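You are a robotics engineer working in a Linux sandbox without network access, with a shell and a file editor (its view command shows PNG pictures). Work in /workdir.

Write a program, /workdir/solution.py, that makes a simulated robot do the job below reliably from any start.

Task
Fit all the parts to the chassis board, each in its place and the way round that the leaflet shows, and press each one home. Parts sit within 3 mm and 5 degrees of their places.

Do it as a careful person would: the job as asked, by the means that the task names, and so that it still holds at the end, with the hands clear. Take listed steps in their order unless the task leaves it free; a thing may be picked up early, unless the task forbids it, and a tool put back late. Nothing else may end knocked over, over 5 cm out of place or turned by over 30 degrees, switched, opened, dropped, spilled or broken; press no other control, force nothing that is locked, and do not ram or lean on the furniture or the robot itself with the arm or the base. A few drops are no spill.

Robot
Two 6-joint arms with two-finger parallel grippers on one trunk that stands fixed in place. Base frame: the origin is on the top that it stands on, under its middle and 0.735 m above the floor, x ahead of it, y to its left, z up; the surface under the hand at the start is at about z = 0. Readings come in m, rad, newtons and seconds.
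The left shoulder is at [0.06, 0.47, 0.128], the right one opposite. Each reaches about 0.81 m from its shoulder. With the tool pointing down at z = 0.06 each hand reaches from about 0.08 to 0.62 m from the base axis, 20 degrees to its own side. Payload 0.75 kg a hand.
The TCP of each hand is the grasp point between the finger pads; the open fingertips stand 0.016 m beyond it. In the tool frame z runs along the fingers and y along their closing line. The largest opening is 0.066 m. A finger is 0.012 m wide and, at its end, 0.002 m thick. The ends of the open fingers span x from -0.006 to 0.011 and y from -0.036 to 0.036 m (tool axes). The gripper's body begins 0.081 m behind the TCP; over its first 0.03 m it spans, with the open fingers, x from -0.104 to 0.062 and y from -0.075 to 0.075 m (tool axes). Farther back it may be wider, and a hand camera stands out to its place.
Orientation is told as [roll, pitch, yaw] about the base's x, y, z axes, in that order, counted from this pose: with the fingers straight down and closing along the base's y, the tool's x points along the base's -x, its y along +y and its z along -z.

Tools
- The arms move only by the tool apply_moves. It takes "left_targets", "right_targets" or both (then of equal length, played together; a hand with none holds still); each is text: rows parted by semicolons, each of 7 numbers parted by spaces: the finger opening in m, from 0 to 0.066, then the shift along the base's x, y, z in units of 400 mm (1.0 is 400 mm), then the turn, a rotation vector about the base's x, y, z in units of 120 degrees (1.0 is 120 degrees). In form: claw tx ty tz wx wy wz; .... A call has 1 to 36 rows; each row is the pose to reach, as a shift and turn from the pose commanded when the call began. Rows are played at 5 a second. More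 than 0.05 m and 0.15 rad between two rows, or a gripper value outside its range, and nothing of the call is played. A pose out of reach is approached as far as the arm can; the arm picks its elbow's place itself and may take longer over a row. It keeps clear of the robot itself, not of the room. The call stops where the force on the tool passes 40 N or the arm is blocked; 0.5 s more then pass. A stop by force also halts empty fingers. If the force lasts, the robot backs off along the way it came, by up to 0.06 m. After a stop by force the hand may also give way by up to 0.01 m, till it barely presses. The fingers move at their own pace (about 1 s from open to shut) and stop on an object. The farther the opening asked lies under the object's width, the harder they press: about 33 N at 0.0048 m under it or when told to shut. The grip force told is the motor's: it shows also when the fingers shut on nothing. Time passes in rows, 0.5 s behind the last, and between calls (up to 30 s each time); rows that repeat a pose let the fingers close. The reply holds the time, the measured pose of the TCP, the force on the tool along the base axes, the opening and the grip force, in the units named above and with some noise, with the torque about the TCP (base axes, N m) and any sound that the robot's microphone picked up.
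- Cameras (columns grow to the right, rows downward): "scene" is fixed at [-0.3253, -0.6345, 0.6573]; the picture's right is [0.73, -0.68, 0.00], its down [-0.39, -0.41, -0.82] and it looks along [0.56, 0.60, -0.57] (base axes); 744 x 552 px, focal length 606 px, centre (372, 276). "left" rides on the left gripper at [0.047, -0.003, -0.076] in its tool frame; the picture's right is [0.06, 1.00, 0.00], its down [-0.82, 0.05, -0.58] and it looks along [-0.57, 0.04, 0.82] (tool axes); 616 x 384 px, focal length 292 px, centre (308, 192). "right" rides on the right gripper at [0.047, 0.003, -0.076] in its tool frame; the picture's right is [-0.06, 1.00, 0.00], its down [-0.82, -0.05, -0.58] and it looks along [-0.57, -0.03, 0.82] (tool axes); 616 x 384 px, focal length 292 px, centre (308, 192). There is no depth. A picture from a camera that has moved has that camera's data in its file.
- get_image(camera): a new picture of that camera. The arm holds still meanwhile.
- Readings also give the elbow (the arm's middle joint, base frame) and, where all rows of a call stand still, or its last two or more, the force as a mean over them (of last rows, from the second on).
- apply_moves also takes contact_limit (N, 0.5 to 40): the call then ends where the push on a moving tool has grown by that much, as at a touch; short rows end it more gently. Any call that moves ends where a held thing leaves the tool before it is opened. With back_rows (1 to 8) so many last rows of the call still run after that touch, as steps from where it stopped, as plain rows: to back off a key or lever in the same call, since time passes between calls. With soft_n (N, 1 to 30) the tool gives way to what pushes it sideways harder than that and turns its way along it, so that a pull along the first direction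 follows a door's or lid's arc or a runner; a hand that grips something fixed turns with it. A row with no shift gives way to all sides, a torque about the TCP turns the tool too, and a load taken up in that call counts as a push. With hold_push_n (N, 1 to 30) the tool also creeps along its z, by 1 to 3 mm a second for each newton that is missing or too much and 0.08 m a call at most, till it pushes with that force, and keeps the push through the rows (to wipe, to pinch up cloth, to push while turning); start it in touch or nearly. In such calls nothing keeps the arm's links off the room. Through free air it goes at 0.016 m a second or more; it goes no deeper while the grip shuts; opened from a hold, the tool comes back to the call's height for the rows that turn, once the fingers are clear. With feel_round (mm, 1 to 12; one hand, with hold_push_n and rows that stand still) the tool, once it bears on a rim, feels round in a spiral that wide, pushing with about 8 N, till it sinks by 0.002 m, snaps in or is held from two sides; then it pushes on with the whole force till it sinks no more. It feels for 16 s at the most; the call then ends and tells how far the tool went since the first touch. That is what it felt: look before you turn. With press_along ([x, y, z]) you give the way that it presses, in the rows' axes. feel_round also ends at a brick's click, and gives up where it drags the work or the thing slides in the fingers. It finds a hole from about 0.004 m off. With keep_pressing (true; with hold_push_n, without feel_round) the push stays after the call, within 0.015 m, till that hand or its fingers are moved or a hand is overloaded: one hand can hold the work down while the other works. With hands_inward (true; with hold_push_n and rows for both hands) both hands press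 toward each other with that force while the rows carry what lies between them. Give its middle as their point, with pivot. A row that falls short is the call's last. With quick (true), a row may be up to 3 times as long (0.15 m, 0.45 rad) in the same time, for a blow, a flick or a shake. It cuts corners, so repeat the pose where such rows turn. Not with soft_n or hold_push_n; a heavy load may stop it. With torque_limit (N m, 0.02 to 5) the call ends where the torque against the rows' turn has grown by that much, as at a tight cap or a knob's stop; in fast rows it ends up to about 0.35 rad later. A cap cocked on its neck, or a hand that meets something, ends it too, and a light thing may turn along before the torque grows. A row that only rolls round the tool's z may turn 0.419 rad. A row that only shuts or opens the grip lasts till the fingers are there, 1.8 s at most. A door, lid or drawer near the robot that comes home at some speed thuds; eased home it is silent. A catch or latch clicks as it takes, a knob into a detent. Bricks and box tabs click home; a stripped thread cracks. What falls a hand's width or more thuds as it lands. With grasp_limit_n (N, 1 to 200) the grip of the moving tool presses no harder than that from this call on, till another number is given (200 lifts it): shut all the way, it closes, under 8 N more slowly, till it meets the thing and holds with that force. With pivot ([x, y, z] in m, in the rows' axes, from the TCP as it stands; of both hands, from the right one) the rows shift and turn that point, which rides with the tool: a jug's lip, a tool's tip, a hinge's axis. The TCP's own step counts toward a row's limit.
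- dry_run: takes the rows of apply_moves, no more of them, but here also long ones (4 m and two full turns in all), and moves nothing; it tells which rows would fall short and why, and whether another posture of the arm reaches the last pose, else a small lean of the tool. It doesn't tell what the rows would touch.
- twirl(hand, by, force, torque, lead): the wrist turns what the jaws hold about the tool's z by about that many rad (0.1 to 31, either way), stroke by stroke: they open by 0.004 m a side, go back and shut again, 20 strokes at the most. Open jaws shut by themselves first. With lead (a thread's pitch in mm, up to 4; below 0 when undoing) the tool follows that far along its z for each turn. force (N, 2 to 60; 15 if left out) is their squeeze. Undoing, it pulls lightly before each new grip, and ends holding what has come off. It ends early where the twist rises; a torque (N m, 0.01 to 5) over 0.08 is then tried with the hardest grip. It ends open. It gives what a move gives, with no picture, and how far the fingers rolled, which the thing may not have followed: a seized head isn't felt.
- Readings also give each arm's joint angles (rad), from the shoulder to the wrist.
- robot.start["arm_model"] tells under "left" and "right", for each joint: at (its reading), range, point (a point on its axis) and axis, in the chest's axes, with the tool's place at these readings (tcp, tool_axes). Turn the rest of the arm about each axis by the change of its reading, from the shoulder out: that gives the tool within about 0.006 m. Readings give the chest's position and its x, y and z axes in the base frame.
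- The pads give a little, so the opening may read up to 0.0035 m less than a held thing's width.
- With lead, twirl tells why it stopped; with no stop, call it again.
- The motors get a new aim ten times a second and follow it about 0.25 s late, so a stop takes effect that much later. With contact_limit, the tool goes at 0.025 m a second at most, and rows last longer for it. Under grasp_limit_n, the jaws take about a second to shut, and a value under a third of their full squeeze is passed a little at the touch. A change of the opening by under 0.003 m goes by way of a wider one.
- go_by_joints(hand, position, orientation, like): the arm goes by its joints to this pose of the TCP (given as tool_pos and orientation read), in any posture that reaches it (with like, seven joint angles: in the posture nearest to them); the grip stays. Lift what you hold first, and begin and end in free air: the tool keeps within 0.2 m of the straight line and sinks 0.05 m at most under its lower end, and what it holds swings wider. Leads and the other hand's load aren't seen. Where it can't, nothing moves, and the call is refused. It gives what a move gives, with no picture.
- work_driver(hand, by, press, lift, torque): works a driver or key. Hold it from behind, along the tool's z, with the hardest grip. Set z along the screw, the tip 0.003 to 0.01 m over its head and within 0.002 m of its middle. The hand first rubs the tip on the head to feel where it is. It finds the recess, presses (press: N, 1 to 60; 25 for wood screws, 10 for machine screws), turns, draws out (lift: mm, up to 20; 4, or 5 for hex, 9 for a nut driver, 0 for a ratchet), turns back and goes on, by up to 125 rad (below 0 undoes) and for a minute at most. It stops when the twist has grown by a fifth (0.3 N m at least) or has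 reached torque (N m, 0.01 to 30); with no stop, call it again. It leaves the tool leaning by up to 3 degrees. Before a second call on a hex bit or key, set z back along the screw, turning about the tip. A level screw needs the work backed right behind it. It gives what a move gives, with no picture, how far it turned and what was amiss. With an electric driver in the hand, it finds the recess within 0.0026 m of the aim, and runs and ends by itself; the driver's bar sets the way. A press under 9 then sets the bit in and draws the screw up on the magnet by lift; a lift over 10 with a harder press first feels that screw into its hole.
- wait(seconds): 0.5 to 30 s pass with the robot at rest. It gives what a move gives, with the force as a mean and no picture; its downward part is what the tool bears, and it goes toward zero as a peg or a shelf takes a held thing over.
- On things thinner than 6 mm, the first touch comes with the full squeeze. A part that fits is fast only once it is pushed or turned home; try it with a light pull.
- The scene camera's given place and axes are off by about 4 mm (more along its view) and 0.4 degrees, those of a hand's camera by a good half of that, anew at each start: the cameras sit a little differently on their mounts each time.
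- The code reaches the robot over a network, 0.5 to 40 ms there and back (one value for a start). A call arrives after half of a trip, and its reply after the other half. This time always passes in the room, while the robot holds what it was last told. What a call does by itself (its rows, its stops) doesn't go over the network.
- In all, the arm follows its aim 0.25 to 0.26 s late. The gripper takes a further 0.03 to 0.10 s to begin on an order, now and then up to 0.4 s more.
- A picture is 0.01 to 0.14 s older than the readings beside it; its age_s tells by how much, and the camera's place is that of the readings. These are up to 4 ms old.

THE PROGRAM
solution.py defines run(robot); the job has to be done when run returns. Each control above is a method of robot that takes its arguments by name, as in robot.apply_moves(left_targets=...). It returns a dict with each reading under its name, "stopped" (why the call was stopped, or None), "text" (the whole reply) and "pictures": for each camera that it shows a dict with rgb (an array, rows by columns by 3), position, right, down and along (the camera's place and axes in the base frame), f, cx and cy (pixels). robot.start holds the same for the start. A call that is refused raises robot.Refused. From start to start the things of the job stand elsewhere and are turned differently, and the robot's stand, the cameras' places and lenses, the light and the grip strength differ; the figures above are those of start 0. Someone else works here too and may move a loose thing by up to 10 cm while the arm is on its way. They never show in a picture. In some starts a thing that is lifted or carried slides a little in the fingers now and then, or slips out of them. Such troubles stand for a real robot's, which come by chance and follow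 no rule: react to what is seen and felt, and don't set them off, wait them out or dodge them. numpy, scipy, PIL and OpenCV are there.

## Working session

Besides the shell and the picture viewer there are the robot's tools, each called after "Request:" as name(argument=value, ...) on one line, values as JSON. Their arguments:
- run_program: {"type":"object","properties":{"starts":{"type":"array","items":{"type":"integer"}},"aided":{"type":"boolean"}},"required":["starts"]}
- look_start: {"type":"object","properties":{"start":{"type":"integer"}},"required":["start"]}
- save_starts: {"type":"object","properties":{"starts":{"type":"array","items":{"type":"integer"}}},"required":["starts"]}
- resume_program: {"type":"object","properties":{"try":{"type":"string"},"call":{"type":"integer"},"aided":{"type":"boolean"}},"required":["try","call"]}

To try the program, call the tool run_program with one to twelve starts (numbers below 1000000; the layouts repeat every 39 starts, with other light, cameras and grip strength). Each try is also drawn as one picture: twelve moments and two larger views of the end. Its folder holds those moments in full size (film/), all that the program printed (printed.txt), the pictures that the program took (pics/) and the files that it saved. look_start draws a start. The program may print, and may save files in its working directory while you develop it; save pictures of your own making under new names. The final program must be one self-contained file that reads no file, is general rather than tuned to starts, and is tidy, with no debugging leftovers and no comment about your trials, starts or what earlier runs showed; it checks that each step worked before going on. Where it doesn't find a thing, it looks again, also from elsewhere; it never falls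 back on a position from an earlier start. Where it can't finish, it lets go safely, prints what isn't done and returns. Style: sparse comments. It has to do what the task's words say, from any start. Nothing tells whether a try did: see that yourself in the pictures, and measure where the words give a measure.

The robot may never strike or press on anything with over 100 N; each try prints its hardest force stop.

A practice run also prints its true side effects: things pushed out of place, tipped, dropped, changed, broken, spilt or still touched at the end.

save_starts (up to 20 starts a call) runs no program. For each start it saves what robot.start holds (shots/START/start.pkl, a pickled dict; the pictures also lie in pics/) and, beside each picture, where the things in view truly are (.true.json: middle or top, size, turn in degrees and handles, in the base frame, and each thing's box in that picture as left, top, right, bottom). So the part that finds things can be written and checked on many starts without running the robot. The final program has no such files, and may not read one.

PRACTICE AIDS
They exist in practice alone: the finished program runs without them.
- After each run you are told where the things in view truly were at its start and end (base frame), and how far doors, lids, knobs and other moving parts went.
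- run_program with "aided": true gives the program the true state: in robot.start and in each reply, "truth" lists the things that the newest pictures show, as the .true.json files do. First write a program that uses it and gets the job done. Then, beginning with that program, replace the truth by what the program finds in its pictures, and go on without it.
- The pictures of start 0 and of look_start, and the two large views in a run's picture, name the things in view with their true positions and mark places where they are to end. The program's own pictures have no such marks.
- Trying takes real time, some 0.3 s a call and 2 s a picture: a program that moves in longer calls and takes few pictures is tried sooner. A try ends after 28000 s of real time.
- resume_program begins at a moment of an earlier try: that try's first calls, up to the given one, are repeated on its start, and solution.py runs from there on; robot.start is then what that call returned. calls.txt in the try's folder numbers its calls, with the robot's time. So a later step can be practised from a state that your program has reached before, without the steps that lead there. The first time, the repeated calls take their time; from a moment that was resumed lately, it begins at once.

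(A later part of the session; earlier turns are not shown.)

```bash
cd /workdir && cat src/60_bench.py
```

```text
# ---------------------------------------------------------------- moving and looking

TIME_ALLOWED, KNOCKS_ALLOWED = 5400, 8
JOINT_STEP = np.array([0.065, 0.07, 0.08, 0.13, 0.12, 0.14])
UNSURVEYED = (Model([box('unknown', (0, 700), 700, (0, 66))]), pose())
UNSEEN = [(Model([solid]), pose()) for solid in (
    Solid('unknown', [(x, y, z) for y in (-380, 380) for x, z in ((450, 0), (610, 280), (700, 0))]),
    box('unknown', (690, 900), 900, (0, 900)), *[box('unknown', (180, 900), y, (0, 900)) for y in ((550, 900), (-900, -550))])]


class Setback(Exception):
    """A step did not work out."""


class Impasse(Setback):
    """A step did not work out, and would not if it were tried again at once."""


class Halt(Exception):
    """The work must not go on."""


class Bench:
    """The two arms and what is known about the things round them."""

    def __init__(self, robot):
        self.robot, self.rng = robot, np.random.default_rng(1)
        self.clock, self.halted = 0, False
        self.arms = [Arm(name, robot.start) for name in ('left', 'right')]
        self.chassis = self.mat = self.leaflet = None
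        self.keep_out, self.pad_shifts = [UNSURVEYED], dict.fromkeys(FOAM_PADS, pose())
        self.loose, self.fitted, self.last_seen, self.sounds = {}, [], {}, []
        self.interest, self.board_in_doubt = np.ones(FLOOR.shape[:2]), False
        self.sureness, self.failed_grips = dict.fromkeys(PARTS, 0), {part: [] for part in PARTS}

    def other(self, arm):
        return self.arms[arm is self.arms[0]]

    def pads(self):
        return [(pad, self.mat @ T) for pad, T in self.pad_shifts.items() if self.mat is not None]

    def pad_near(self, T):
        return min(self.pads(), key=lambda pad: norm(at(pad[1], pad[0].centre) - T[:3, 3]))

    def furniture(self):
        found = ((CHASSIS, self.chassis), (BARE_MAT, self.mat), (LEAFLET, self.leaflet), (TABLE, self.mat))
        return self.pads() + [(model, T) for model, T in found if T is not None] + BASE_PLATES + FIXTURES

    def bounds(self):
        return [BACK] + (UNSEEN if self.mat is None else [(model, self.mat) for model in BEYOND_TABLE])

    def scenery(self, but=None):
        parts = [(s.part, s.T) for s in self.loose.values()] + [(part, self.chassis @ part.seat) for part in self.fitted]
        return self.furniture() + [(part, T) for part, T in parts if part is not but]

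    def obstacles(self, arm, but=None):
        other = self.other(arm)
        return self.scenery(but) + self.keep_out + self.bounds() + other.body() + (other.load() if other.part is not but else [])

    def ground(self, points):
        """The height of the furniture under the points."""
        tops, depth = points.reshape(-1, 3) * (1, 1, 0) + UP, 2
        for model, T in self.furniture():
            for solid in model.solids:
                if solid.material != MATERIALS.index('pocket'):
                    depth = np.minimum(depth, solid.hit(apply(inv(T), tops), -T[2, :3]))
        return 1 - depth.reshape(points.shape[:-1])

    @property
    def unfastened(self):
        """By ear, how many of the fitted parts have come loose."""
        return len(self.fitted) + sum(heard.count('pop') - heard.count('snap') for heard in self.sounds)

    def take_in(self, reply):
        self.clock = reply['t'] - self.robot.start['t']
        self.sounds.append(str(reply.get('heard')))
        self.board_in_doubt |= 'pop' in self.sounds[-1] and self.unfastened > 0
        for arm in self.arms:
            arm.read(reply)
        if reply['stopped']:
            self.lose_commands()

    def lose_commands(self):
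        """After a stop, and after feeling, both arms are commanded to about where they are."""
        for arm in self.arms:
            arm.command, arm.command_known = arm.reading, False

    def check_limits(self):
        late, knocks = self.clock > TIME_ALLOWED, sum(len(arm.snags) for arm in self.arms)
        if not self.halted and (late or knocks > KNOCKS_ALLOWED):
            self.halted = True
            raise Halt('The job takes too long.' if late else 'The arms keep meeting something unseen.')

    def check_loads(self):
        for arm in self.arms:
            if arm.part and arm.width < EMPTY:
                part, arm.part = arm.part, None
                if self.other(arm).part is not part:
                    self.last_seen[part] = at(arm.tool, PAD)
                    raise Setback('it slipped out of the fingers')

    def send(self, arm, commands, **options):
        """Plays joint commands; returns the reason of a stop, if any."""
        poses = list(arm.shoulder @ chain(np.array(commands))[2])
        poses[:1] = straight(arm.command, poses[0], 0.045, 0.145)
        stop = None
        while poses and not stop:
            start, rows = arm.command, []
            while poses and len(rows) < 36 and angle_between(start, poses[0]) < 2:
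                arm.command = poses.pop(0)
                spin = Rotation.from_matrix(arm.command[:3, :3] @ start[:3, :3].T).as_rotvec()
                rows.append((arm.opening, *(arm.command - start)[:3, 3] / 0.4, *spin / np.radians(120)))
            text = '; '.join(' '.join(f'{value:.6f}' for value in row) for row in rows)
            reply = self.robot.apply_moves(**{arm.name + '_targets': text}, **options)
            self.take_in(reply)
            stop = reply['stopped'] or next((key for key in reply if 'out of reach' in key), None)
        if stop or options:
            self.lose_commands()
        if stop:
            self.take_in(self.robot.wait(seconds=1))
        self.check_loads()
        return stop

    def set_opening(self, arm, opening):
        arm.opening = min(opening, OPEN)
        self.send(arm, [arm.commanded_joints])

    def restate(self, arm):
        """Rows count from the commanded pose, so after a stop that is given outright once."""
        q = arm.q - SOFTNESS * gravity_torque(arm.q)
        command = arm.shoulder @ chain(q)[2]
        try:
            reply = self.robot.go_by_joints(
                hand=arm.name, position=command[:3, 3].tolist(), like=arm.angles,
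                orientation=Rotation.from_matrix(command[:3, :3] @ DOWN).as_euler('xyz').tolist())
        except self.robot.Refused:
            dbg('go_by_joints refused', sys.exc_info()[1])
            return
        arm.command, arm.command_known = command, True
        self.take_in(reply)

    def trace(self, arm, tools, strain=0):
        """Leads the tool through the poses; returns the reason of a stop and the way that the joints last went."""
        postures, mark, heading, commands = arm.joints_for(np.array(tools)), arm.q, np.zeros(6), []
        for q in postures:
            heading = np.clip(heading + (q - mark) / 0.002, -1, 1)
            commands.append(arm.command_for(q, heading) + strain)
            mark = q
        return self.send(arm, commands), heading

    def glide(self, arm, goal, pace=0.006, learn=0.5):
        """Moves the tool straight to the goal; in free air it learns from where the joints stop."""
        stop, heading = self.trace(arm, straight(arm.tool, goal, pace, 0.05))
        if not stop:
            miss = (arm.joints_for(goal) - arm.q).clip(-0.008, 0.008)
            lead = arm.lead + learn * miss * np.array([heading < -0.99, heading > 0.99])
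            arm.lead = lead.clip(LEAD - 0.6 * FRICTION - 0.006, LEAD + 0.6 * FRICTION + 0.006)
        return stop

    def relax(self, arm):
        self.send(arm, [arm.command_for(arm.q, np.zeros(6))])

    def settle(self, arm, goal, tolerance, point=PAD):
        """Brings a point of the tool to its goal; gives up where something is in the way."""
        lead, misses = arm.lead, []
        for attempt in range(12):
            if self.glide(arm, goal):
                break
            misses.append(norm((at(arm.tool, point) - at(goal, point)) * (1, 1, 0.6)))
            if misses[-1] < tolerance * (1 + attempt / 8) and angle_between(arm.tool, goal) < 0.015 * (1 + attempt / 8):
                dbg('settled', attempt + 1, np.array(misses) / MM)
                return True
            if attempt > 2 and min(misses) > 0.0025 and misses[-1] > 0.8 * misses[-3]:
                break
        dbg('not settled', np.array(misses) / MM, (at(arm.tool, point) - at(goal, point)) / MM)
        arm.lead, arm.command_known = (lead + LEAD) / 2, False
        return False

    def follow(self, arm, postures):
        rows = [arm.commanded_joints]
        for a, b in zip(postures, postures[1:]):
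            goal = arm.command_for(b, np.sign(b - a))
            for count in itertools.count(2):
                ramp = np.minimum(np.arange(count) + 1, np.arange(count, 0, -1)).clip(0, 3)
                leg = rows[-1] + np.r_[0, ramp.cumsum() / ramp.sum()][:, None] * (goal - rows[-1])
                tools = chain(leg)[2]
                if ((abs(np.diff(leg, axis=0)) <= JOINT_STEP).all() and angle_between(tools[1:], tools[:-1]).max() < 0.14
                        and norm(np.diff(tools[:, :3, 3], axis=0)).max() < 0.04):
                    break
            rows += list(leg[1:])
        return self.send(arm, rows[1:] + rows[-1:])

    def travel(self, arm, goal):
        """Takes the arm to the posture; if something unknown stops it, it goes back and keeps off that place."""
        self.check_limits()
        for _ in range(2):
            if not arm.command_known:
                self.restate(arm)
            postures = arm.route(goal, self.obstacles(arm))
            if postures is None:
                dbg('no route', arm.name, arm.q, goal)
                return False
            if not self.follow(arm, postures):
                return True
            arm.snags.append(arm.q)
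            legs = norm(postures[:-1] - arm.q) + norm(postures[1:] - arm.q) - norm(np.diff(postures, axis=0))
            self.follow(arm, [arm.q, postures[legs.argmin()]])
        return False

    def reach(self, arm, goal):
        if self.travel(arm, goal):
            return
        for each in (arm,) if self.other(arm).part else (self.other(arm), arm):
            if self.park(each) and self.travel(arm, goal):
                return
        raise Setback('there is no free way for the arm')

    def park(self, arm):
        goal = arm.joints_for(pose(DOWN, (0.29, 0.36 * arm.side, 0.2)))
        return abs(goal - arm.q)[:5].max() < 0.05 or self.travel(arm, np.r_[goal[:5], arm.q[5].clip(-2, 2)])

    def make_room(self, arm, postures):
        other = self.other(arm)
        if arm.room(np.array(postures), other.body() + other.load()).min() < 0.02:
            self.park(other)

    def stand_off(self, arm, tool, direction):
        """The nearest pose in that direction from which the hand can travel."""
        tools = shift(np.arange(0.03, 0.11, 0.01)[:, None] * direction) @ tool
        postures = arm.joints_for(tools)
        room = arm.room(postures, self.obstacles(arm)).clip(-1, 0.022)
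        barred = (joint_room(postures) < 0) | (room < np.maximum.accumulate(room).clip(0, 1) - 0.003)
        return tools[np.argmax(room - np.cumsum(barred))]

    def shoot(self, arm, squint=pose()):
        picture = self.robot.get_image(camera=arm.name)['pictures'][arm.name]
        arm.q = arm.joints_of_picture(picture)
        return Shot(np.asarray(picture['rgb']), arm, arm.q, arm.width, self.other(arm).body(), squint)

    def free_choices(self, arm, postures, costs, margin, count, things=None):
        """Indices of the cheapest postures that leave the margin to the things."""
        order = np.flatnonzero(joint_room(postures) > 0.04)
        order, found = order[np.argsort(costs[order])], []
        for k in range(0, len(order), 150):
            batch = order[k:k + 150]
            found += list(batch[arm.room(postures[batch], things or self.obstacles(arm)) > margin])
            if len(found) >= count:
                break
        return np.array(found[:count], int)

    def aim(self, arm, target, distance, preference, size=0.02):
        """Brings the camera to a free place with a clear sight of the target, from a preferred direction."""
        lines = unit(self.rng.normal(size=(12000, 3)))
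        lines = lines[lines[:, 2] > 0.3]
        far = self.rng.uniform(1, 1.7, len(lines))
        eyes = target + lines * (far * distance)[:, None]
        q = arm.joints_to_look(eyes, -lines, self.rng.uniform(0, 2 * np.pi, len(lines)))
        cost = 0.015 * abs((q - arm.q) / JOINT_STEP).max(1) + far - preference(lines)
        order = self.free_choices(arm, q, cost, 0.02, 200)
        spots = target + size * np.r_[EYE, -EYE[:2], [0 * UP]] * 0.6
        eyes = np.repeat(eyes[order], len(spots), 0)
        rays = np.tile(spots, (len(order), 1)) - eyes
        hidden = np.zeros(len(eyes), bool)
        for model, T in self.scenery() + self.other(arm).body():
            if not isinstance(model, Part) or norm(at(T, model.centre) - target) > 0.008:
                for solid in model.solids:
                    hidden |= solid.hit(apply(inv(T), eyes), rays @ T[:3, :3]) < 1
        best = order[np.argsort(cost[order] + 1.5 * hidden.reshape(-1, len(spots)).mean(1))[:4]]
        return any(self.travel(arm, q[k]) for k in best)


class Shot:
    def __init__(self, rgb, arm, q, width, others, squint):
        self.rgb, self.arm, self.q, self.width, self.others, self.squint = rgb, arm, q, width, others, squint

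    @property
    def camera(self):
        return self.arm.tool_at(self.q) @ self.arm.mount @ self.squint

    def view(self, things, slack=0.3 * MM):
        return View(self.rgb, self.camera, things + self.others + fingers(self.arm.tool_at(self.q), self.width), slack)


def find_bearings(bench):
    """Calibrates both arms on the board and finds chassis, mat and leaflet."""
    shots, sightings = [], []
    for arm in bench.arms:
        bench.park(bench.other(arm))
        taken = []
        for attempt in range(26):
            centre = np.array((0.33, 0.04 * arm.side, BOARD_HEIGHT)) if bench.chassis is None else bench.chassis[:3, 3]
            n, sure = 1500, min(len(taken), 4) / 4
            lines = unit(UP + bench.rng.uniform(-1, 1, (n, 3)) * (1, 1, 0) * (0.3 + 0.5 * sure))
            eyes = centre + bench.rng.uniform(-0.03, 0.03, (n, 3)) + lines * bench.rng.uniform(0.28 - 0.09 * sure, 0.3, (n, 1))
            q = arm.joints_to_look(eyes, -lines, bench.rng.uniform(0, 2 * np.pi, n))
            q = q[joint_room(q) > 0.05]
            q = q[arm.room(q, bench.obstacles(arm)) > 0.024]
            novelty = np.min([norm((q - old) * (3, 3, 3, 1, 1.5, 0.5)) for old in taken], 0) if taken else 0
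            if not bench.travel(arm, q[np.argmax(novelty - 0.02 * abs((q - arm.q) / JOINT_STEP).max(1))]):
                continue
            shots.append(bench.shoot(arm))
            view = shots[-1].view([], 1e-6)
            found = find_chassis(view, bench.chassis if len(taken) > 2 else None)
            if found:
                taken.append(arm.q)
                sightings.append((arm, arm.q, inv(view.camera) @ found[0], found[1]))
                if bench.chassis is None:
                    bench.chassis = level(found[0], BOARD_HEIGHT)
                bench.chassis = calibrate(bench.arms, sightings, bench.chassis)
                if len(taken) == 11:
                    break
        if len(taken) < 6:
            raise Setback('the chassis board is not to be seen')
    bench.mat = find_mat([shot.view(bench.furniture()) for shot in shots], bench.chassis)
    bench.leaflet = find_leaflet(bench.mat, [shot.view(bench.furniture()) for shot in shots])
    bench.keep_out = []


def level(T, height):
    return pose(turn(2, np.arctan2(T[1, 0], T[0, 0])), (*T[:2, 3], height))
```

```bash
cd /workdir && cat src/65_survey.py src/70_steps.py
```

```text
# ---------------------------------------------------------------- finding the parts

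VOXEL = 3 * MM
VOXELS = np.stack(np.mgrid[-13:14, -13:14, 0:17], -1) * VOXEL
PLAUSIBLE, FAIR, CONVINCING, CERTAIN = 0.27, 0.4, 0.48, 0.6


def near_mat(bench, margin):
    return MAT.distance(apply(inv(bench.mat), FLOOR.reshape(-1, 3))).reshape(FLOOR.shape[:2]) < margin


class Chart:
    """Shows, from above, where pictures have something that the known things do not explain."""

    def __init__(self, bench, region):
        height = bench.ground(FLOOR)
        self.bench, self.points, self.layers = bench, FLOOR + (height + 5 * MM)[..., None] * UP, []
        self.interest = (region & (abs(height) < BOARD_HEIGHT + 0.005)) * bench.interest
        self.interest *= LEAFLET.distance(apply(inv(bench.leaflet), FLOOR.reshape(-1, 3) + 0.012 * UP)).reshape(height.shape) > 0

    def add(self, view):
        local = apply(inv(view.camera), self.points)
        weight = np.float32(view.sees(local) / dot(local, local))
        self.layers.append((view.camera[:3, 3], weight, sample(view.oddness, pixels(local))))
        return weight

    def oddest(self):
        total, weights = 0, 4 + 0 * self.interest
        bodies = [apply(T, model.corners) for model, T in self.bench.scenery() if isinstance(model, Part)]
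        for eye, weight, oddness in self.layers:
            weight = weight.copy()
            for corners in bodies:
                cast = eye + (corners - eye) * (corners[:, 2].min() - eye[2]) / (corners - eye)[:, 2:].clip(-9, -0.01)
                cv2.fillConvexPoly(weight, cv2.convexHull(np.int32(np.rint((cast - FLOOR[0, 0])[:, 1::-1] / CELL))), 0)
            weight = cv2.erode(weight, np.ones((3, 3)))
            total, weights = total + weight * oddness, weights + weight
        odd = cv2.GaussianBlur(total / weights * (self.interest > 0), (0, 0), 1.3)
        rims = np.max([cv2.morphologyEx(odd, cv2.MORPH_OPEN, np.ones(shape)) for shape in ((33, 1), (1, 33))], 0)
        odd = (odd - rims) * self.interest
        return odd.max(), self.points.reshape(-1, 3)[odd.argmax()]


def look_at(bench, target, distance, preference, size):
    """A picture of the target by a hand that keeps above whatever may lie about, or None."""
    for arm in sorted((arm for arm in bench.arms if not arm.part), key=lambda arm: -arm.side * target[1]):
        bench.park(bench.other(arm))
        if arm.room(arm.q[None], [UNSURVEYED]) < 0.012:
            bench.park(arm)
        arm.opening, bench.keep_out = OPEN, [UNSURVEYED]
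        there = bench.aim(arm, target, distance, preference, size)
        bench.keep_out = []
        if there:
            return bench.shoot(arm)
    return None


def close_ups(bench, target, size):
    def preference(lines):
        had = [unit(shot.camera[:3, 3] - target) for shot in shots]
        return lines[:, 2] - sum(2 * np.exp(-(norm(lines - line) / 0.7) ** 2) for line in had)

    shots = []
    for _ in range(3):
        shots += filter(None, [look_at(bench, target, 0.115 + 0.6 * size, preference, size)])
    return shots


def scan(bench, region):
    chart = Chart(bench, region)
    need = np.float32(chart.interest > 0)
    for side in (-1, 1):
        while True:
            urge = cv2.GaussianBlur(need, (0, 0), 0.04 / CELL) * (side * FLOOR[..., 1] > 0) * (need > 0)
            if urge.max() < 0.13:
                break
            target = chart.points.reshape(-1, 3)[urge.argmax()]
            shot = look_at(bench, target, 0.21, lambda lines: 2 * lines[:, 2], 0.05)
            need *= ~around(target, 0.04)
            if shot:
                need = np.maximum(need - chart.add(shot.view(bench.scenery())) / 18, 0)
            dbg('scan', target, urge.max(), bool(shot))
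    return chart


def likely_places(parts, views, spot):
    """Each part with the place near the spot where its colours show best, the best first."""
    points = spot + VOXELS
    local = [apply(inv(view.camera), points) for view in views]
    seen = np.array([view.sees(p) for view, p in zip(views, local)])
    seen = seen / (seen.sum(0) + 0.3)
    tints, background, oddness = [np.array([sample(getattr(view, name), pixels(p)) for view, p in zip(views, local)])
                                  for name in ('tints', 'background', 'oddness')]
    fits = [likelihood(tints, m) for m in range(len(MATERIALS))]
    ranking = []
    for part in parts:
        _, area, material = part.faces
        shares = np.bincount(material, norm(area)) / norm(area).sum()
        own = sum(np.sqrt(shares[m]) * (fits[m] + 0.1 * (m in SHINY) * fits[0]) for m in np.unique(material))
        votes = np.minimum(np.log(own / (background + 0.1 * sum(fits)) + 0.1), 1.5) + 1
        density = (oddness * seen).sum(0) ** 2 * (votes * seen).sum(0)
        density = ndimage.gaussian_filter(density, 0.4 * part.radius / VOXEL, mode='constant')
        density *= np.exp(-0.5 * (norm(VOXELS[..., :2]) / 0.04) ** 2)
        ranking.append((density.max() * part.radius, part, points.reshape(-1, 3)[density.argmax()]))
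    return [row[1:] for row in sorted(ranking, key=lambda row: -row[0])]


class Sighting:
    def __init__(self, part, T, share, lead):
        self.part, self.T, self.share, self.lead = part, T, share, lead
        size = part.high - part.low
        self.score, self.centre = (share - 0.2) * np.sqrt(size @ np.roll(size, 1)), at(T, part.centre)
        self.body = apply(T, part.cloud(0.004)[part.cloud(0.004)[:, 2] >= 0])

    def overlaps(self, other):
        return any((a.part.distance(apply(inv(a.T), b.body)) < 1.5 * MM).mean() > 0.3
                   for a, b in ((self, other), (other, self)))


def is_found(bench, part):
    """Many a dark thing looks somewhat like a chip."""
    return part in bench.loose and bench.loose[part].share >= (CERTAIN if part in CHIPS else CONVINCING)


def has_room(bench, sighting):
    """A part that is seen fairly well may have sunk into a pocket of the foam, but into nothing else."""
    sunk = shift(-POCKET_DEPTH * UP * (sighting.share > FAIR))
    things = [(model, sunk @ T if model in FOAM_PADS else T) for model, T in bench.furniture()]
    thickness = (sighting.part.high - sighting.part.low).min()
    return clearance(sighting.body, things) > -0.004 and clearance(sighting.centre[None], things) > thickness / 4


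def sight(bench, views, spot):
    sightings = []
    for rank, (part, centre) in enumerate(likely_places([p for p in PARTS if p not in bench.fitted], views, spot)):
        if rank < (3 if is_found(bench, part) else 6 if any(s.share > CONVINCING for s in sightings) else 12):
            sightings.append(Sighting(part, *recognise(part, views, centre, 0.016)))
    dbg('   sight', [(s.part.name, round(float(s.share), 2)) for s in sightings])
    return [s for s in sightings if s.share > PLAUSIBLE and has_room(bench, s)]


def believe(bench, sightings):
    """Takes the best sightings that agree with each other for the truth."""
    bench.loose = {}
    for sighting in sorted(sightings, key=lambda s: -s.score):
        if sighting.part not in bench.loose and not any(map(sighting.overlaps, bench.loose.values())):
            bench.loose[sighting.part] = sighting


def look_into_pocket(bench, part):
    """A chip does not stand out where it lies in the dark pocket of its own size."""
    x, y, _, _ = min(POCKETS, key=lambda pocket: norm(pocket[2:] - part.high[:2] / MM))
    centre = at(bench.mat, np.array((x, y, 25)) * MM)
    views = [shot.view(bench.scenery(part)) for shot in close_ups(bench, centre, part.radius)]
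    seen = len(views) > 1 and Sighting(part, *recognise(part, views, centre, 0.006))
    dbg('pocket', part.name, seen and (seen.share, (seen.centre - centre) / MM, has_room(bench, seen)))
    if seen and seen.share > PLAUSIBLE and has_room(bench, seen):
        believe(bench, [seen, *bench.loose.values()])


def clear_up(bench, chart, wanted=()):
    """Takes close-ups of the chart's odd places, of faint ones too while a wanted part is missing."""
    sightings, doubted, misses = list(bench.loose.values()), [], 0
    while misses < 7:
        strength, spot = chart.oddest()
        again = doubted.pop() if doubted else None
        if again:
            sightings, spot = [s for s in sightings if not s.overlaps(again)], again.centre - 0.012 * UP
            believe(bench, sightings)
        elif strength < (0.6 if all(is_found(bench, part) for part in wanted) else 0.15):
            break
        chart.interest *= np.where(around(spot, 0.018), 0.3, 1)
        views = [shot.view(bench.scenery()) for shot in close_ups(bench, spot + 0.008 * UP, 0.025)]
        note('examine', spot=spot, strength=strength, count=len(views))
        dbg('examine', spot / MM, strength, 'again' * bool(again))
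        new = sight(bench, views, spot) if len(views) > 1 else []
        best = max(new, key=lambda s: s.score, default=None)
        rival = best and bench.loose.get(best.part)
        if rival and not again and not rival.overlaps(best) and best.share > 0.8 * rival.share > 0.8 * CONVINCING:
            doubted.append(rival)
        sightings += new
        believe(bench, sightings)
        if not any(s in new and s.share > FAIR for s in bench.loose.values()):
            misses += 1
            bench.interest *= np.where(around(spot, 0.018), 0.6, 1)
        for view in views:
            chart.add(view)


def search(bench, region, wanted):
    for part in wanted:
        if part in CHIPS:
            look_into_pocket(bench, part)
    clear_up(bench, scan(bench, region), wanted)


def look_elsewhere(bench, part):
    """A sighting that has led to nothing may be of something else."""
    if part in bench.loose and bench.loose[part].share < CERTAIN:
        bench.loose[part] = Sighting(part, bench.loose[part].T, PLAUSIBLE, 0)
        search(bench, near_mat(bench, 0.12), [part])


def locate(bench, part):
    """Makes sure of the part's pose and of what lies round it; searches for it if it is not there."""
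    regions = [0.15, near_mat(bench, 0.12), near_mat(bench, 0.3)]
    while True:
        if part in bench.loose:
            old = bench.loose[part]
            views = [shot.view(bench.scenery(part)) for shot in close_ups(bench, old.centre, part.radius)]
            if not views:
                raise Setback('no camera can get at it')
            bench.loose[part] = new = Sighting(part, *recognise(part, views, old.centre, 0.014, [old.T]))
            bench.last_seen[part] = old.centre
            note('pic', tag='loc', part=part.name, T=new.T, cam=views[-1].camera)
            dbg('LOCATED', part.name, new.centre / MM, 'moved', (new.centre - old.centre) / MM, 'up', new.T[:3, 2], 'share', new.share, 'lead', new.lead)
            if new.share > max(PLAUSIBLE, 0.6 * old.share):
                chart = Chart(bench, around(new.centre, 0.09))
                for view in views:
                    chart.add(view)
                clear_up(bench, chart)
                if part in bench.loose:
                    return
            bench.loose.pop(part, None)
        if not regions:
            raise Impasse('it is nowhere to be seen')
        region = regions.pop(0)
        if not np.isscalar(region) or part in bench.last_seen:
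            search(bench, around(bench.last_seen[part], region) if np.isscalar(region) else region, [part])


# ---------------------------------------------------------------- handling a part

FIRM = 1e-6


def grasp(bench, arm, part, T, grip, width, spare, excess=0.004):
    """Brings the fingers round the part, after a last look at it, and shuts them."""
    tool, arm.opening = T @ inv(grip), min(OPEN, width + spare)
    bench.reach(arm, arm.joints_for(bench.stand_off(arm, tool, -tool[:3, 2])))
    bench.glide(arm, tool @ shift(-0.028 * UP))
    view = bench.shoot(arm).view(bench.scenery(part), FIRM)
    seen = refine(part, T, [view], (6, 4, 3, 2, 1.5, 1), spread(0.0007, 0.01))
    found, most = evidence(part, seen, view)
    moved = norm(at(seen, part.centre) - at(T, part.centre))
    note('pic', tag='pre', part=part.name, T=seen, cam=view.camera)
    dbg('pre', (at(seen, part.centre) - at(T, part.centre)) / MM, np.degrees(angle_between(seen, T)), 'share', found / most, most)
    if found < (0.12 if part in bench.loose else -0.1) * most or moved > 0.005:
        bench.glide(arm, bench.stand_off(arm, tool, -tool[:3, 2]))
        raise Setback('it is no longer where it was')
    arrived = bench.settle(arm, seen @ inv(grip), 0.9 * MM)
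    if arrived:
        bench.set_opening(arm, 0)
    dbg('width', arm.width / MM, 'for', width / MM)
    if not (arrived and max(EMPTY, width - 0.005) < arm.width < width + excess):
        bench.failed_grips[part].append(grip)
        draw_back(bench, arm, max(width, arm.width * arrived), [(part, seen)])
        raise Setback('the fingers did not get hold of it')
    arm.part, arm.grip = part, inv(arm.tool) @ seen


def draw_back(bench, arm, width, things):
    """Opens the fingers and takes the hand away, in the manner that keeps it farthest from everything."""
    things = things + bench.obstacles(arm)

    def room(choice):
        tools = shift(np.arange(0, 0.04, 0.005)[:, None] * choice[1]) @ arm.tool
        gaps = hand_gaps(tools, np.full(len(tools), choice[0]), things).clip(-1, 0.004)
        return gaps.min() + 0.2 * gaps.mean() - (joint_room(arm.joints_for(tools)).min() < 0)

    opening, way = max(itertools.product(width + np.array([5, 7, 10, 14]) * MM, (-arm.tool[:3, 2], UP)), key=room)
    arm.part = None
    bench.set_opening(arm, opening)
    bench.glide(arm, bench.stand_off(arm, arm.tool, way), learn=0)


def stands_on_foam(bench, part, T):
    pad, place = bench.pad_near(T)
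    return part.pinned and abs(T[2, 2]) > 0.9 and pad.distance(apply(inv(place) @ T, part.corners)).min() < 0.002


def beside_pockets(bench, points):
    """How far each of the points is from the nearest pocket, seen from above."""
    local, pockets = apply(inv(bench.pad_near(shift(points.mean(0)))[1]), points), np.array(POCKETS) * MM
    return (abs(local[:, None, :2] - pockets[:, :2]) - pockets[:, 2:]).max(2).min(1)


def pricks_foam(bench, part, T):
    return stands_on_foam(bench, part, T) and beside_pockets(bench, apply(T, part.pin_tips)).max() > 1.5 * MM


def find_pad(bench, arm):
    """Finds the foam pad under the hand anew; returns how well it is seen to lie flat on the mat."""
    view, (pad, place) = bench.shoot(arm).view(bench.scenery() + arm.load(), FIRM), bench.pad_near(arm.tool)
    fits = [refine(pad, place, [view], (18, 12, 8, 5, 3, 2, 1.5)[k:], ON_TABLE) for k in (0, 1, 3)]
    supports = [edge_support(pad, T, [view])[0] for T in fits]
    note('pic', tag='foam', part=arm.part.name, T=arm.tool @ arm.grip, cam=view.camera)
    dbg('foam fits', [log6(about(-pad.centre, inv(bench.mat) @ T))[[0, 1, 5]] / MM for T in fits], np.array(supports))
    if max(supports) > max(0.7, edge_support(pad, place, [view])[0] + 0.1):
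        bench.pad_shifts[pad] = inv(bench.mat) @ fits[np.argmax(supports)]
    return max(supports)


def tipping_way(bench, arm):
    """Tool poses that tip the held part over its lower edge, along the pockets and toward the pad's middle."""
    part, (pad, place) = arm.part, bench.pad_near(arm.tool)
    M = inv(place) @ arm.tool @ arm.grip
    way = np.sign(pad.centre - M[:3, 3]) * EYE[0]
    body, tips = apply(M, part.corners[part.corners[:, 2] > -MM]), apply(M, part.pin_tips)
    edge = body[np.argmax(body @ (way - 3 * UP))]
    angles = np.linspace(0, min(0.85, np.arctan2(0.006, ((edge - tips) @ way).min()) + 0.1), 30)
    tools = place @ about(edge, pose(rotation(np.outer(angles, np.cross(UP, way))))) @ M @ inv(arm.grip)
    free = hand_gaps(tools, np.full(len(tools), arm.width), bench.obstacles(arm)) > -MM
    dbg('tipping', angles[-1], free.mean(), (joint_room(arm.joints_for(tools)) > -0.03).mean(), 'closing', (inv(place) @ arm.tool)[:3, 1])
    return list(tools[np.cumprod(free & (joint_room(arm.joints_for(tools)) > -0.03)) > 0])


def draw_pins(bench, arm, lever):
    """Lifts the part a little, after levering its pins out if need be; tells whether the foam stayed down."""
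    before = find_pad(bench, arm)
    way = [arm.tool] * 3 + (tipping_way(bench, arm) if lever else [])
    if lever:
        bench.trace(arm, way + way[-1:] * 30, arm.strain(-7 * UP, arm.grip[:3, 3]))
        dbg('levered', arm.width / MM, np.degrees(angle_between(arm.tool, way[0])), arm.force)
    bench.glide(arm, shift(0.016 * UP) @ way[-1], 0.002, 0)
    if find_pad(bench, arm) > 0.6 * before:
        return True
    bench.glide(arm, way[-1], 0.002, 0)
    bench.trace(arm, way[::-1])
    find_pad(bench, arm)
    return False


def pick_up(bench, part, arm, grip, *widths):
    bench.park(bench.other(arm))
    seen = bench.loose[part]
    grasp(bench, arm, part, seen.T, grip, *widths)
    bench.sureness[part] = bench.loose.pop(part).lead
    if stands_on_foam(bench, part, seen.T):
        stuck = pricks_foam(bench, part, seen.T) and seen.T[2, 2] > 0
        if not any(draw_pins(bench, arm, lever) for lever in (False, True)[int(stuck):]):
            bench.loose[part] = seen
            bench.failed_grips[part].append(grip)
            draw_back(bench, arm, arm.width + MM, [])
            raise (Setback if len(bench.failed_grips[part]) < 5 else Impasse)('it sticks in the foam')
    bench.glide(arm, bench.stand_off(arm, arm.tool, UP), 0.005)


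def inspect(bench, arm):
    """Turns the held part in front of the other hand's camera and measures how it sits in the fingers."""
    viewer, part = bench.other(arm), arm.part
    spot, axis, line = np.array([(0.25, -0.03, 0.16), unit((0, -0.75, -0.65)), unit((-0.3, -0.85, 0.44))]) * (1, arm.side, 1)
    tool = pose(facing(axis, 0.0), spot - at(arm.grip, part.centre)[2] * axis)
    q, (x, y, _) = arm.joints_for(tool), line @ tool[:3, :3]
    rolls = (q[5] + np.arctan2(y, x) + np.radians([40, 140, 220, 320]) + np.pi) % (2 * np.pi) - np.pi
    postures = [np.r_[q[:5], roll] for roll in sorted(rolls.clip(-2.9, 2.9), reverse=bool(arm.q[5] > 0))]
    swept = [thing for T in tool @ pose(turn(2, np.arange(16) * np.pi / 8))
             for thing in hand(T, arm.width) + [(part, T @ arm.grip)]]
    bench.make_room(arm, postures)
    bench.reach(arm, postures[0])
    viewer.opening = OPEN
    stances = viewer.joints_to_look(spot + np.arange(0.125, 0.22, 0.005)[:, None] * line, -line, np.pi / 2)
    bench.reach(viewer, stances[np.argmax(viewer.room(stances, swept) > 0.018)])
    views = []
    for q in postures:
        if views and bench.follow(arm, [arm.q, q]):
            raise Setback('the arm was stopped')
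        views.append(bench.shoot(viewer, viewer.squint).view(bench.scenery(), 0.7 * MM).seen_from(arm.tool))
    own = bench.shoot(arm).view(bench.scenery(), 0.2 * MM).seen_from(arm.tool)
    views.append(own)

    def favour(grip):
        gaps = [part.distance(apply(inv(grip) @ T, model.cloud(0.002))).min() for model, T in fingers(pose(), arm.width)]
        misfit = np.maximum(abs(np.array(gaps) / MM + 0.5) - 1.5, 0).sum()
        return 0.5 * min(bench.sureness[part], 1) * (pose_gap(part, grip, arm.grip) < 0.7) - 0.2 * min(misfit, 4)

    grip, share, lead = recognise(part, views, at(arm.grip, part.centre), 0.012, [arm.grip], favour)
    if share < 0.4 or pose_gap(part, grip, arm.grip) > 0.5:
        for centre in (PAD, at(grip, part.centre)):
            grip, share, lead = recognise(part, views, centre, 0.02, [arm.grip, grip], favour)
    grip, _, shifts = fit_edges(part, grip, views, (1.5, 1, 1), spread(0.01, 0.3))
    viewer.squint = viewer.squint @ shift(0.5 * shifts[:-1].mean(0) * (share > 0.35))
    note('inspect', part=part.name, T=grip, cams=[v.camera for v in views])
    dbg('inspect', arm.name, (at(grip, part.centre) - at(arm.grip, part.centre)) / MM, np.degrees(log6(grip @ inv(arm.grip))[3:]), 'share', share, 'lead', lead, 'squint', viewer.squint[:3, 3] / MM, 'rest', shifts[:-1].std(0) / MM)
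    if share < 0.2:
        put_down(bench, arm)
        raise Setback('it cannot be made out in the fingers')
    arm.grip, bench.sureness[part] = grip, lead
    return own


def meeting_pose(bench, giver, grip):
    """A pose of the held part at which the other hand can come and take it with this grip."""
    taker, n = bench.other(giver), 20000
    R = Rotation.random(n, bench.rng).as_matrix()
    centres = bench.rng.uniform((0.2, -0.12, 0.13), (0.38, 0.12, 0.28), (n, 3))
    poses = pose(R, centres - R @ giver.part.centre)
    costs, ways = 4 * centres[:, 2], {}
    for arm, held in ((giver, giver.grip), (taker, grip)):
        ways[arm] = arm.joints_for(poses[:, None] @ inv(held) @ shift(np.outer((0, -0.03, -0.06), UP)))
        q, room = ways[arm][:, 0], joint_room(ways[arm]).min(1)
        costs += np.where(room > 0.04, 5 * np.maximum(0.25 - room, 0), np.inf)
        costs += 0.2 * q[:, 3] ** 2 + 0.01 * abs((q - arm.q) / JOINT_STEP).max(1)
    order, things = np.argsort(costs)[:min(200, np.isfinite(costs).sum())], bench.scenery() + bench.bounds()
    for k in order:
        if all(arm.room(ways[arm][k], things + other.links(ways[other][k, 0])).min() > 0.024
               for arm, other in ((giver, taker), (taker, giver))):
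            dbg('meeting', centres[k], ways[giver][k, 0], ways[taker][k, 0])
            return poses[k]
    raise Setback('the hands cannot meet')


def hand_over(bench, giver, grip, width):
    taker = bench.other(giver)
    q = giver.joints_for(meeting_pose(bench, giver, grip) @ inv(giver.grip))
    bench.make_room(giver, [q])
    bench.reach(giver, q)
    T = giver.tool @ giver.grip
    spares = np.array([14, 11, 8, 0]) * MM
    gaps = hand_gaps(np.array([T @ inv(grip)] * 4), width + spares, hand(giver.tool, giver.width + 0.002))
    known, may_catch_fingers = grips_of(giver.part), gaps[-1] < 0.004
    widest = known.widths[known.apart(grip) < 1.5].max() + 0.7 * MM if may_catch_fingers else OPEN
    spare = spares[gaps[:-1].clip(-1, 0.003).argmax()]
    grasp(bench, taker, giver.part, T, grip, width, spare, min(widest - width, 0.004))
    draw_back(bench, giver, giver.width + MM, [])


def put_down(bench, arm):
    """Lays the held part on a free, level place."""
    part, n = arm.part, 3000
    bench.park(bench.other(arm))
    R = facing(unit(bench.rng.normal(-UP, 0.5, (n, 3))), bench.rng.uniform(0, 2 * np.pi, n)) @ arm.grip[:3, :3]
    spots = bench.rng.uniform((0.2, 0.18, 0), (0.5, 0.56, 0), (n, 3)) * (1, arm.side, 1)
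    ring = spots[:, None] + (part.radius + 0.015) * np.r_[turn(2, np.arange(8) * np.pi / 4)[..., 0], [0 * UP]]
    ground = bench.ground(ring)
    rise = -((part.corners - part.centre) @ R[:, 2].T).min(0)
    tools = pose(R, spots + (ground.max(1) + rise + MM)[:, None] * UP - R @ part.centre) @ inv(arm.grip)
    costs = reach_cost(arm, tools) + tools[:, 2, 2] + 150 * rise + 5 * norm(spots - (0.33, 0.3 * arm.side, 0))
    costs += 1000 * np.ptp(ground, axis=1) + 300 * np.maximum(part.radius + 0.005 - beside_pockets(bench, spots), 0)
    for other in bench.loose.values():
        costs += 300 * np.maximum(part.radius + other.part.radius + 0.025 - norm((spots - other.centre)[:, :2]), 0)
    order = np.argsort(costs)[:300]
    costs = costs[order] + tightness(hand_gaps(tools[order], np.full(300, arm.width + 0.008), bench.obstacles(arm), 0.01))
    tool = tools[order[costs.argmin()]]
    bench.reach(arm, arm.joints_for(bench.stand_off(arm, tool, UP)))
    bench.glide(arm, tool, 0.004, 0)
    bench.loose[part] = Sighting(part, arm.tool @ arm.grip, CONVINCING, 0)
    draw_back(bench, arm, arm.width + MM, [])
```

```bash
cd /workdir && cat src/75_seating.py src/80_job.py; cat build.py
```

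```text
# ---------------------------------------------------------------- setting a part in

PIN_TIP = -0.006 * UP
SLIDES = shift(np.concatenate([[0 * UP]] + [r * turn(1, np.arange(8) * np.pi / 4)[..., 0] for r in (0.0025, 0.005)]))


class Seating:
    """A hand with a part over its seat. Places are those of the part, in the seat's frame."""

    def __init__(self, bench, arm, seat):
        self.bench, self.arm, self.seat, self.since = bench, arm, seat, len(bench.sounds)

    def tool_for(self, height):
        return self.seat @ shift(height * UP) @ inv(self.arm.grip)

    @property
    def place(self):
        return at(inv(self.seat) @ self.arm.tool @ self.arm.grip, PIN_TIP) - PIN_TIP

    @property
    def snapped(self):
        heard = ' '.join(self.bench.sounds[self.since:])
        return heard.rfind('snap') > heard.rfind('pop')

    def land(self):
        """Sets the part down; tells whether it got as low as it should."""
        self.bench.settle(self.arm, self.tool_for(0.0105), 0.8 * MM, at(self.arm.grip, PIN_TIP))
        self.bench.glide(self.arm, self.tool_for(0.004), 0.002, 0)
        dbg('peck', self.place / MM, self.arm.force[2])
        return self.place[2] < 0.009

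    def take_higher(self, rise):
        """Shifts the fingers up a part that stands in its socket, so that they can press it all the way."""
        bench, arm, tool = self.bench, self.arm, self.arm.tool
        bench.set_opening(arm, arm.width + 0.004)
        bench.settle(arm, shift(rise * UP) @ tool, 0.5 * MM)
        bench.set_opening(arm, 0)
        arm.grip = inv(arm.tool) @ tool @ arm.grip
        dbg('higher', rise / MM, (arm.tool - tool)[:3, 3] / MM, arm.width / MM)

    def feel_round(self, force, width):
        arm = self.arm
        self.bench.send(arm, [arm.commanded_joints] * 2, hold_push_n=force, feel_round=width, press_along=[0, 0, -1])
        dbg('rub feel', self.place / MM, arm.force[2])

    def press(self):
        """Presses on while the part is in its holes and stays upright."""
        arm, start = self.arm, self.place
        self.bench.restate(arm)
        for force in (8, 13, 17):
            if self.snapped or self.place[2] > 0.0058 or norm((self.place - start)[:2]) > 0.0025:
                break
            goal = shift(-0.003 * UP) @ arm.tool
            if self.bench.trace(arm, [goal] * 2, arm.strain(-force * UP, arm.grip[:3, 3]))[0]:
                break
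            dbg('press', force, self.place / MM, arm.force[2])
        self.bench.relax(arm)


def slide_since(before, now, part, grip):
    """How far the held part has moved between two views of the hand's own camera."""
    old = refine(part, grip, [before], (3, 2, 1.5, 1), spread(0.001, 0.03))
    fits = [refine(part, T, [now], (4, 3, 2, 1.5, 1), spread(0.001, 0.03)) for T in SLIDES @ grip]
    slides = np.array([norm(apply(T, part.corners) - apply(old, part.corners)).max() for T in fits])
    found, most = np.transpose([evidence(part, T, now) for T in fits])
    dbg('slides', slides[0] / MM, found[0] / most[0], slides[found.argmax()] / MM, found.max() / most[0])
    return slides[np.argmax(found / most[0] - 15 * slides)]


def hover(bench, arm, seat, before):
    """Brings the part over its seat; returns the seat as the hand's camera sees it from there."""
    bench.glide(arm, shift(0.018 * UP) @ seat @ inv(arm.grip))
    shot = bench.shoot(arm)
    slid = slide_since(before, shot.view(bench.scenery(), FIRM).seen_from(arm.tool), arm.part, arm.grip)
    view = shot.view(bench.scenery() + arm.load(), FIRM)
    board = refine(PRINT, bench.chassis, [view], (6, 4, 3, 2, 1.5, 1), spread(0.0007, 0.003))
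    share, length = edge_support(PRINT, board, [view])
    note('pic', tag='hover', part=arm.part.name, T=arm.tool @ arm.grip, cam=view.camera)
    dbg('hover slid', slid / MM, 'seat', log6(inv(seat) @ board @ inv(bench.chassis) @ seat) / MM, share, length)
    arm.slide_seen = slid > 0.003 and not arm.slide_seen
    if arm.slide_seen:
        raise Setback('it has slid in the fingers')
    if length < 300:
        return seat
    if share < 0.45:
        bench.board_in_doubt = True
        raise Setback('the board is not as it was')
    return board @ inv(bench.chassis) @ seat


def insert(bench, arm, seat, before, rise):
    part = arm.part
    bench.park(bench.other(arm))
    bench.reach(arm, arm.joints_for(bench.stand_off(arm, seat @ inv(arm.grip), UP)))
    try:
        for force, width in ((12, 3), (15, 4)):
            seating = Seating(bench, arm, hover(bench, arm, seat, before))
            if not seating.land():
                break
            if not seating.snapped:
                seating.feel_round(force, width)
            if not seating.snapped:
                seating.press()
            if not seating.snapped and rise and seating.place[2] < 0.004:
                seating.take_higher(rise)
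                seating.press()
                rise = 0
            if seating.snapped:
                bench.fitted.append(part)
                draw_back(bench, arm, arm.width + MM, [])
                return
        raise Setback('it would not go home')
    except Setback:
        bench.failed_grips[part].append(arm.grip)
        bench.board_in_doubt |= len(bench.failed_grips[part]) % 4 == 3
        bench.glide(arm, bench.stand_off(arm, arm.tool, UP), 0.004, 0)
        raise


# ---------------------------------------------------------------- the job

def attempt(step, bench, part):
    """Returns the setback that the step meets, if any."""
    try:
        step(bench, part)
    except (Setback, bench.robot.Refused) as setback:
        print(f'{part.name}: {setback}')
        dbg('SETBACK', setback)
        return setback
    return None


def plan_for(bench, part, without=None):
    things = [(model, T) for model, T in bench.scenery(part) + bench.bounds() if model is not without]
    return Plan(bench.arms, part, bench.chassis, things, bench.failed_grips[part])


def take(bench, part, shift_others=True):
    """Picks the part up or, if a loose one is in the way of it or of its seat, moves that one."""
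    locate(bench, part)
    plan, seen = plan_for(bench, part), bench.loose[part]
    if is_home(bench, part, seen.T):
        bench.fitted.append(bench.loose.pop(part).part)
        return
    ends = np.array([seen.centre, plan.seats[0][:3, 3]])
    neighbours = sorted(bench.loose.values(), key=lambda other: norm(other.centre - ends).min())[1:4]
    across = bench.mat[:3, 1] * pricks_foam(bench, part, seen.T)
    for pick in (lambda plan: plan.pick(seen.T, across), lambda plan: plan.pick_askew(seen.T, bench.rng)):
        if choice := pick(plan):
            pick_up(bench, part, *choice)
            return
        for other in neighbours * shift_others:
            if pick(plan_for(bench, part, other.part)):
                take(bench, other.part, False)
                empty_hands(bench)
                return
    raise Impasse('no hand can get at it')


def move_out(bench, part):
    dbg('===== ahead', part.name)
    take(bench, part)
    empty_hands(bench)


def clear_ahead(bench):
    """Moves out those parts that would be walled in by the ones that are fitted before them."""
    def can_pick(seen, things):
        return min(pick_costs(arm, grips_of(seen.part), seen.T, 0.008, things).min() for arm in bench.arms) < np.inf

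    bare = bench.furniture() + bench.bounds()
    for k, part in enumerate(PARTS):
        earlier = [(other, bench.chassis @ other.seat) for other in PARTS[:k]]
        for _ in range(3):
            seen = bench.loose.get(part)
            if not seen or can_pick(seen, bare + earlier) or not can_pick(seen, bare):
                break
            attempt(move_out, bench, part)


def carry_on(bench, arm):
    """Does the next thing for a part that is in the hand."""
    own_view, plan = inspect(bench, arm), plan_for(bench, arm.part)
    rises = np.arange(1 if arm.part.pinned else 4) * MM
    grips = arm.grip @ shift(np.outer(-rises, UP))
    held = Grips(grips, np.full(len(grips), arm.width + MM), [plan.grips.cost_like(grip) for grip in grips])
    costs = plan.seating(arm, held) + 3 * (rises > 0)
    seat, rise = np.unravel_index(costs.argmin(), costs.shape)
    _, _, k = plan.onward(arm, held[:1], np.zeros(1), min(40, costs.min() - 1))
    dbg('held cost', held.costs[0], 'seat', costs.min(0), 'pad', at(inv(arm.grip), PAD) / MM, 'up', arm.grip[:3, 2], 'pass', k)
    if k is not None:
        hand_over(bench, arm, plan.grips.poses[k], plan.grips.widths[k])
    elif costs.min() < np.inf:
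        insert(bench, arm, plan.seats[seat], own_view, rises[rise])
    else:
        put_down(bench, arm)


def empty_hands(bench, but=None):
    for arm in bench.arms:
        if arm.part and arm.part is not but:
            put_down(bench, arm)


def is_home(bench, part, T):
    seats = [bench.chassis @ part.seat @ twin for twin in (pose(), HALF_TURN)[:1 + part.symmetric]]
    return any(norm(at(T, part.centre) - at(seat, part.centre)) < 0.002 and angle_between(T, seat) < 0.2 for seat in seats)


def check_board(bench):
    """Finds the board anew; a fitted part that does not look right counts as loose until it is seen to be home."""
    targets = apply(bench.chassis, np.array([(x, y, 0.02) for x in (-0.07, 0.06) for y in (-0.055, 0.045)]))
    shots = [look_at(bench, target, 0.15, lambda lines: lines @ (-0.6, 0, 2), 0.04) for target in targets]
    shots = list(filter(None, shots))
    if not shots:
        raise Setback('no camera can get at the board')
    views = [shot.view(bench.scenery()) for shot in shots]
    fits = [refine(PRINT, bench.chassis, views, (18, 12, 8, 5, 3, 2, 1.5)[k:], ON_TABLE) for k in (0, 2, 4)]
    best = max(fits, key=lambda T: edge_support(PRINT, T, views)[0])
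    dbg('board', log6(inv(bench.chassis) @ best) / MM, edge_support(PRINT, bench.chassis, views), edge_support(PRINT, best, views))
    if edge_support(PRINT, best, views)[0] > edge_support(PRINT, bench.chassis, views)[0] + 0.1:
        bench.chassis = best
    faults = {}
    for part in bench.fitted:
        views, seat = [shot.view(bench.scenery(part)) for shot in shots], bench.chassis @ part.seat
        (T, found, most), twin = (assess(part, start, views, (3, 2, 1.5, 1)) for start in (seat, seat @ HALF_TURN))
        dbg('check', part.name, log6(about(-part.centre, inv(seat) @ T)) / MM, found / most, twin[1] / most)
        wrong = found < 0.15 * most or (twin[1] > found + 0.05 * most and not part.symmetric)
        faults[part] = wrong + norm(at(T, part.centre) - at(seat, part.centre))
    count = max(bench.unfastened, sum(fault > 1 for fault in faults.values()))
    for part in sorted(faults, key=faults.get, reverse=True)[:count]:
        bench.fitted.remove(part)
        bench.loose[part] = Sighting(part, bench.chassis @ part.seat, CONVINCING, 0)
    bench.board_in_doubt = False


def advance(bench, part):
    if bench.board_in_doubt:
        check_board(bench)
        return
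    empty_hands(bench, part)
    holder = next((arm for arm in bench.arms if arm.part), None)
    if holder:
        carry_on(bench, holder)
    else:
        dbg('=====', part.name)
        take(bench, part)


def fit(bench, part):
    for _ in range(16):
        if isinstance(attempt(advance, bench, part), Impasse) or (part in bench.fitted and not bench.board_in_doubt):
            return


def assemble(bench):
    find_bearings(bench)
    note('cal', e=[a.errors for a in bench.arms], ch=bench.chassis, mat=bench.mat, leaflet=bench.leaflet)
    search(bench, near_mat(bench, 0.12), PARTS)
    note('survey', loose={p.name: (s.T, s.share, s.lead) for p, s in bench.loose.items()})
    clear_ahead(bench)
    tries = dict.fromkeys(PARTS, 0)
    queue = [(part, k) for step in STEPS for k in (0, 1) for part in step] + [(part, 2) for part in PARTS]
    for _ in range(2):
        while part := next((p for p, k in queue if p not in bench.fitted and tries[p] == k), None):
            if tries[part] == 1:
                attempt(look_elsewhere, bench, part)
            tries[part] += 1
            fit(bench, part)
        check_board(bench)
        if len(bench.fitted) == len(PARTS):
            return


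def stand_back(bench):
    for arm in bench.arms * 2:
        bench.park(arm)


def run(robot):
    bench = Bench(robot)
    for stage in (assemble, empty_hands, stand_back):
        try:
            stage(bench)
        except (Setback, Halt, robot.Refused) as reason:
            print(reason)
    missing = [part.name for part in PARTS if part not in bench.fitted]
    print('Not fitted: ' + ', '.join(missing) if missing else 'All parts are fitted.')
import glob,sys
s=''.join(open(f).read() for f in sorted(glob.glob('/workdir/src/*.py')))
if sys.argv[1:]==['final']: s=''.join(l for l in s.splitlines(True) if not l.lstrip().startswith(('dbg(','note(')))
else: s+=''.join(open(f).read() for f in sys.argv[1:])+open('/workdir/dev/wrap.py').read()
compile(s,'solution.py','exec'); open('/workdir/solution.py','w').write(s); print(len(s.splitlines()),'lines')
```

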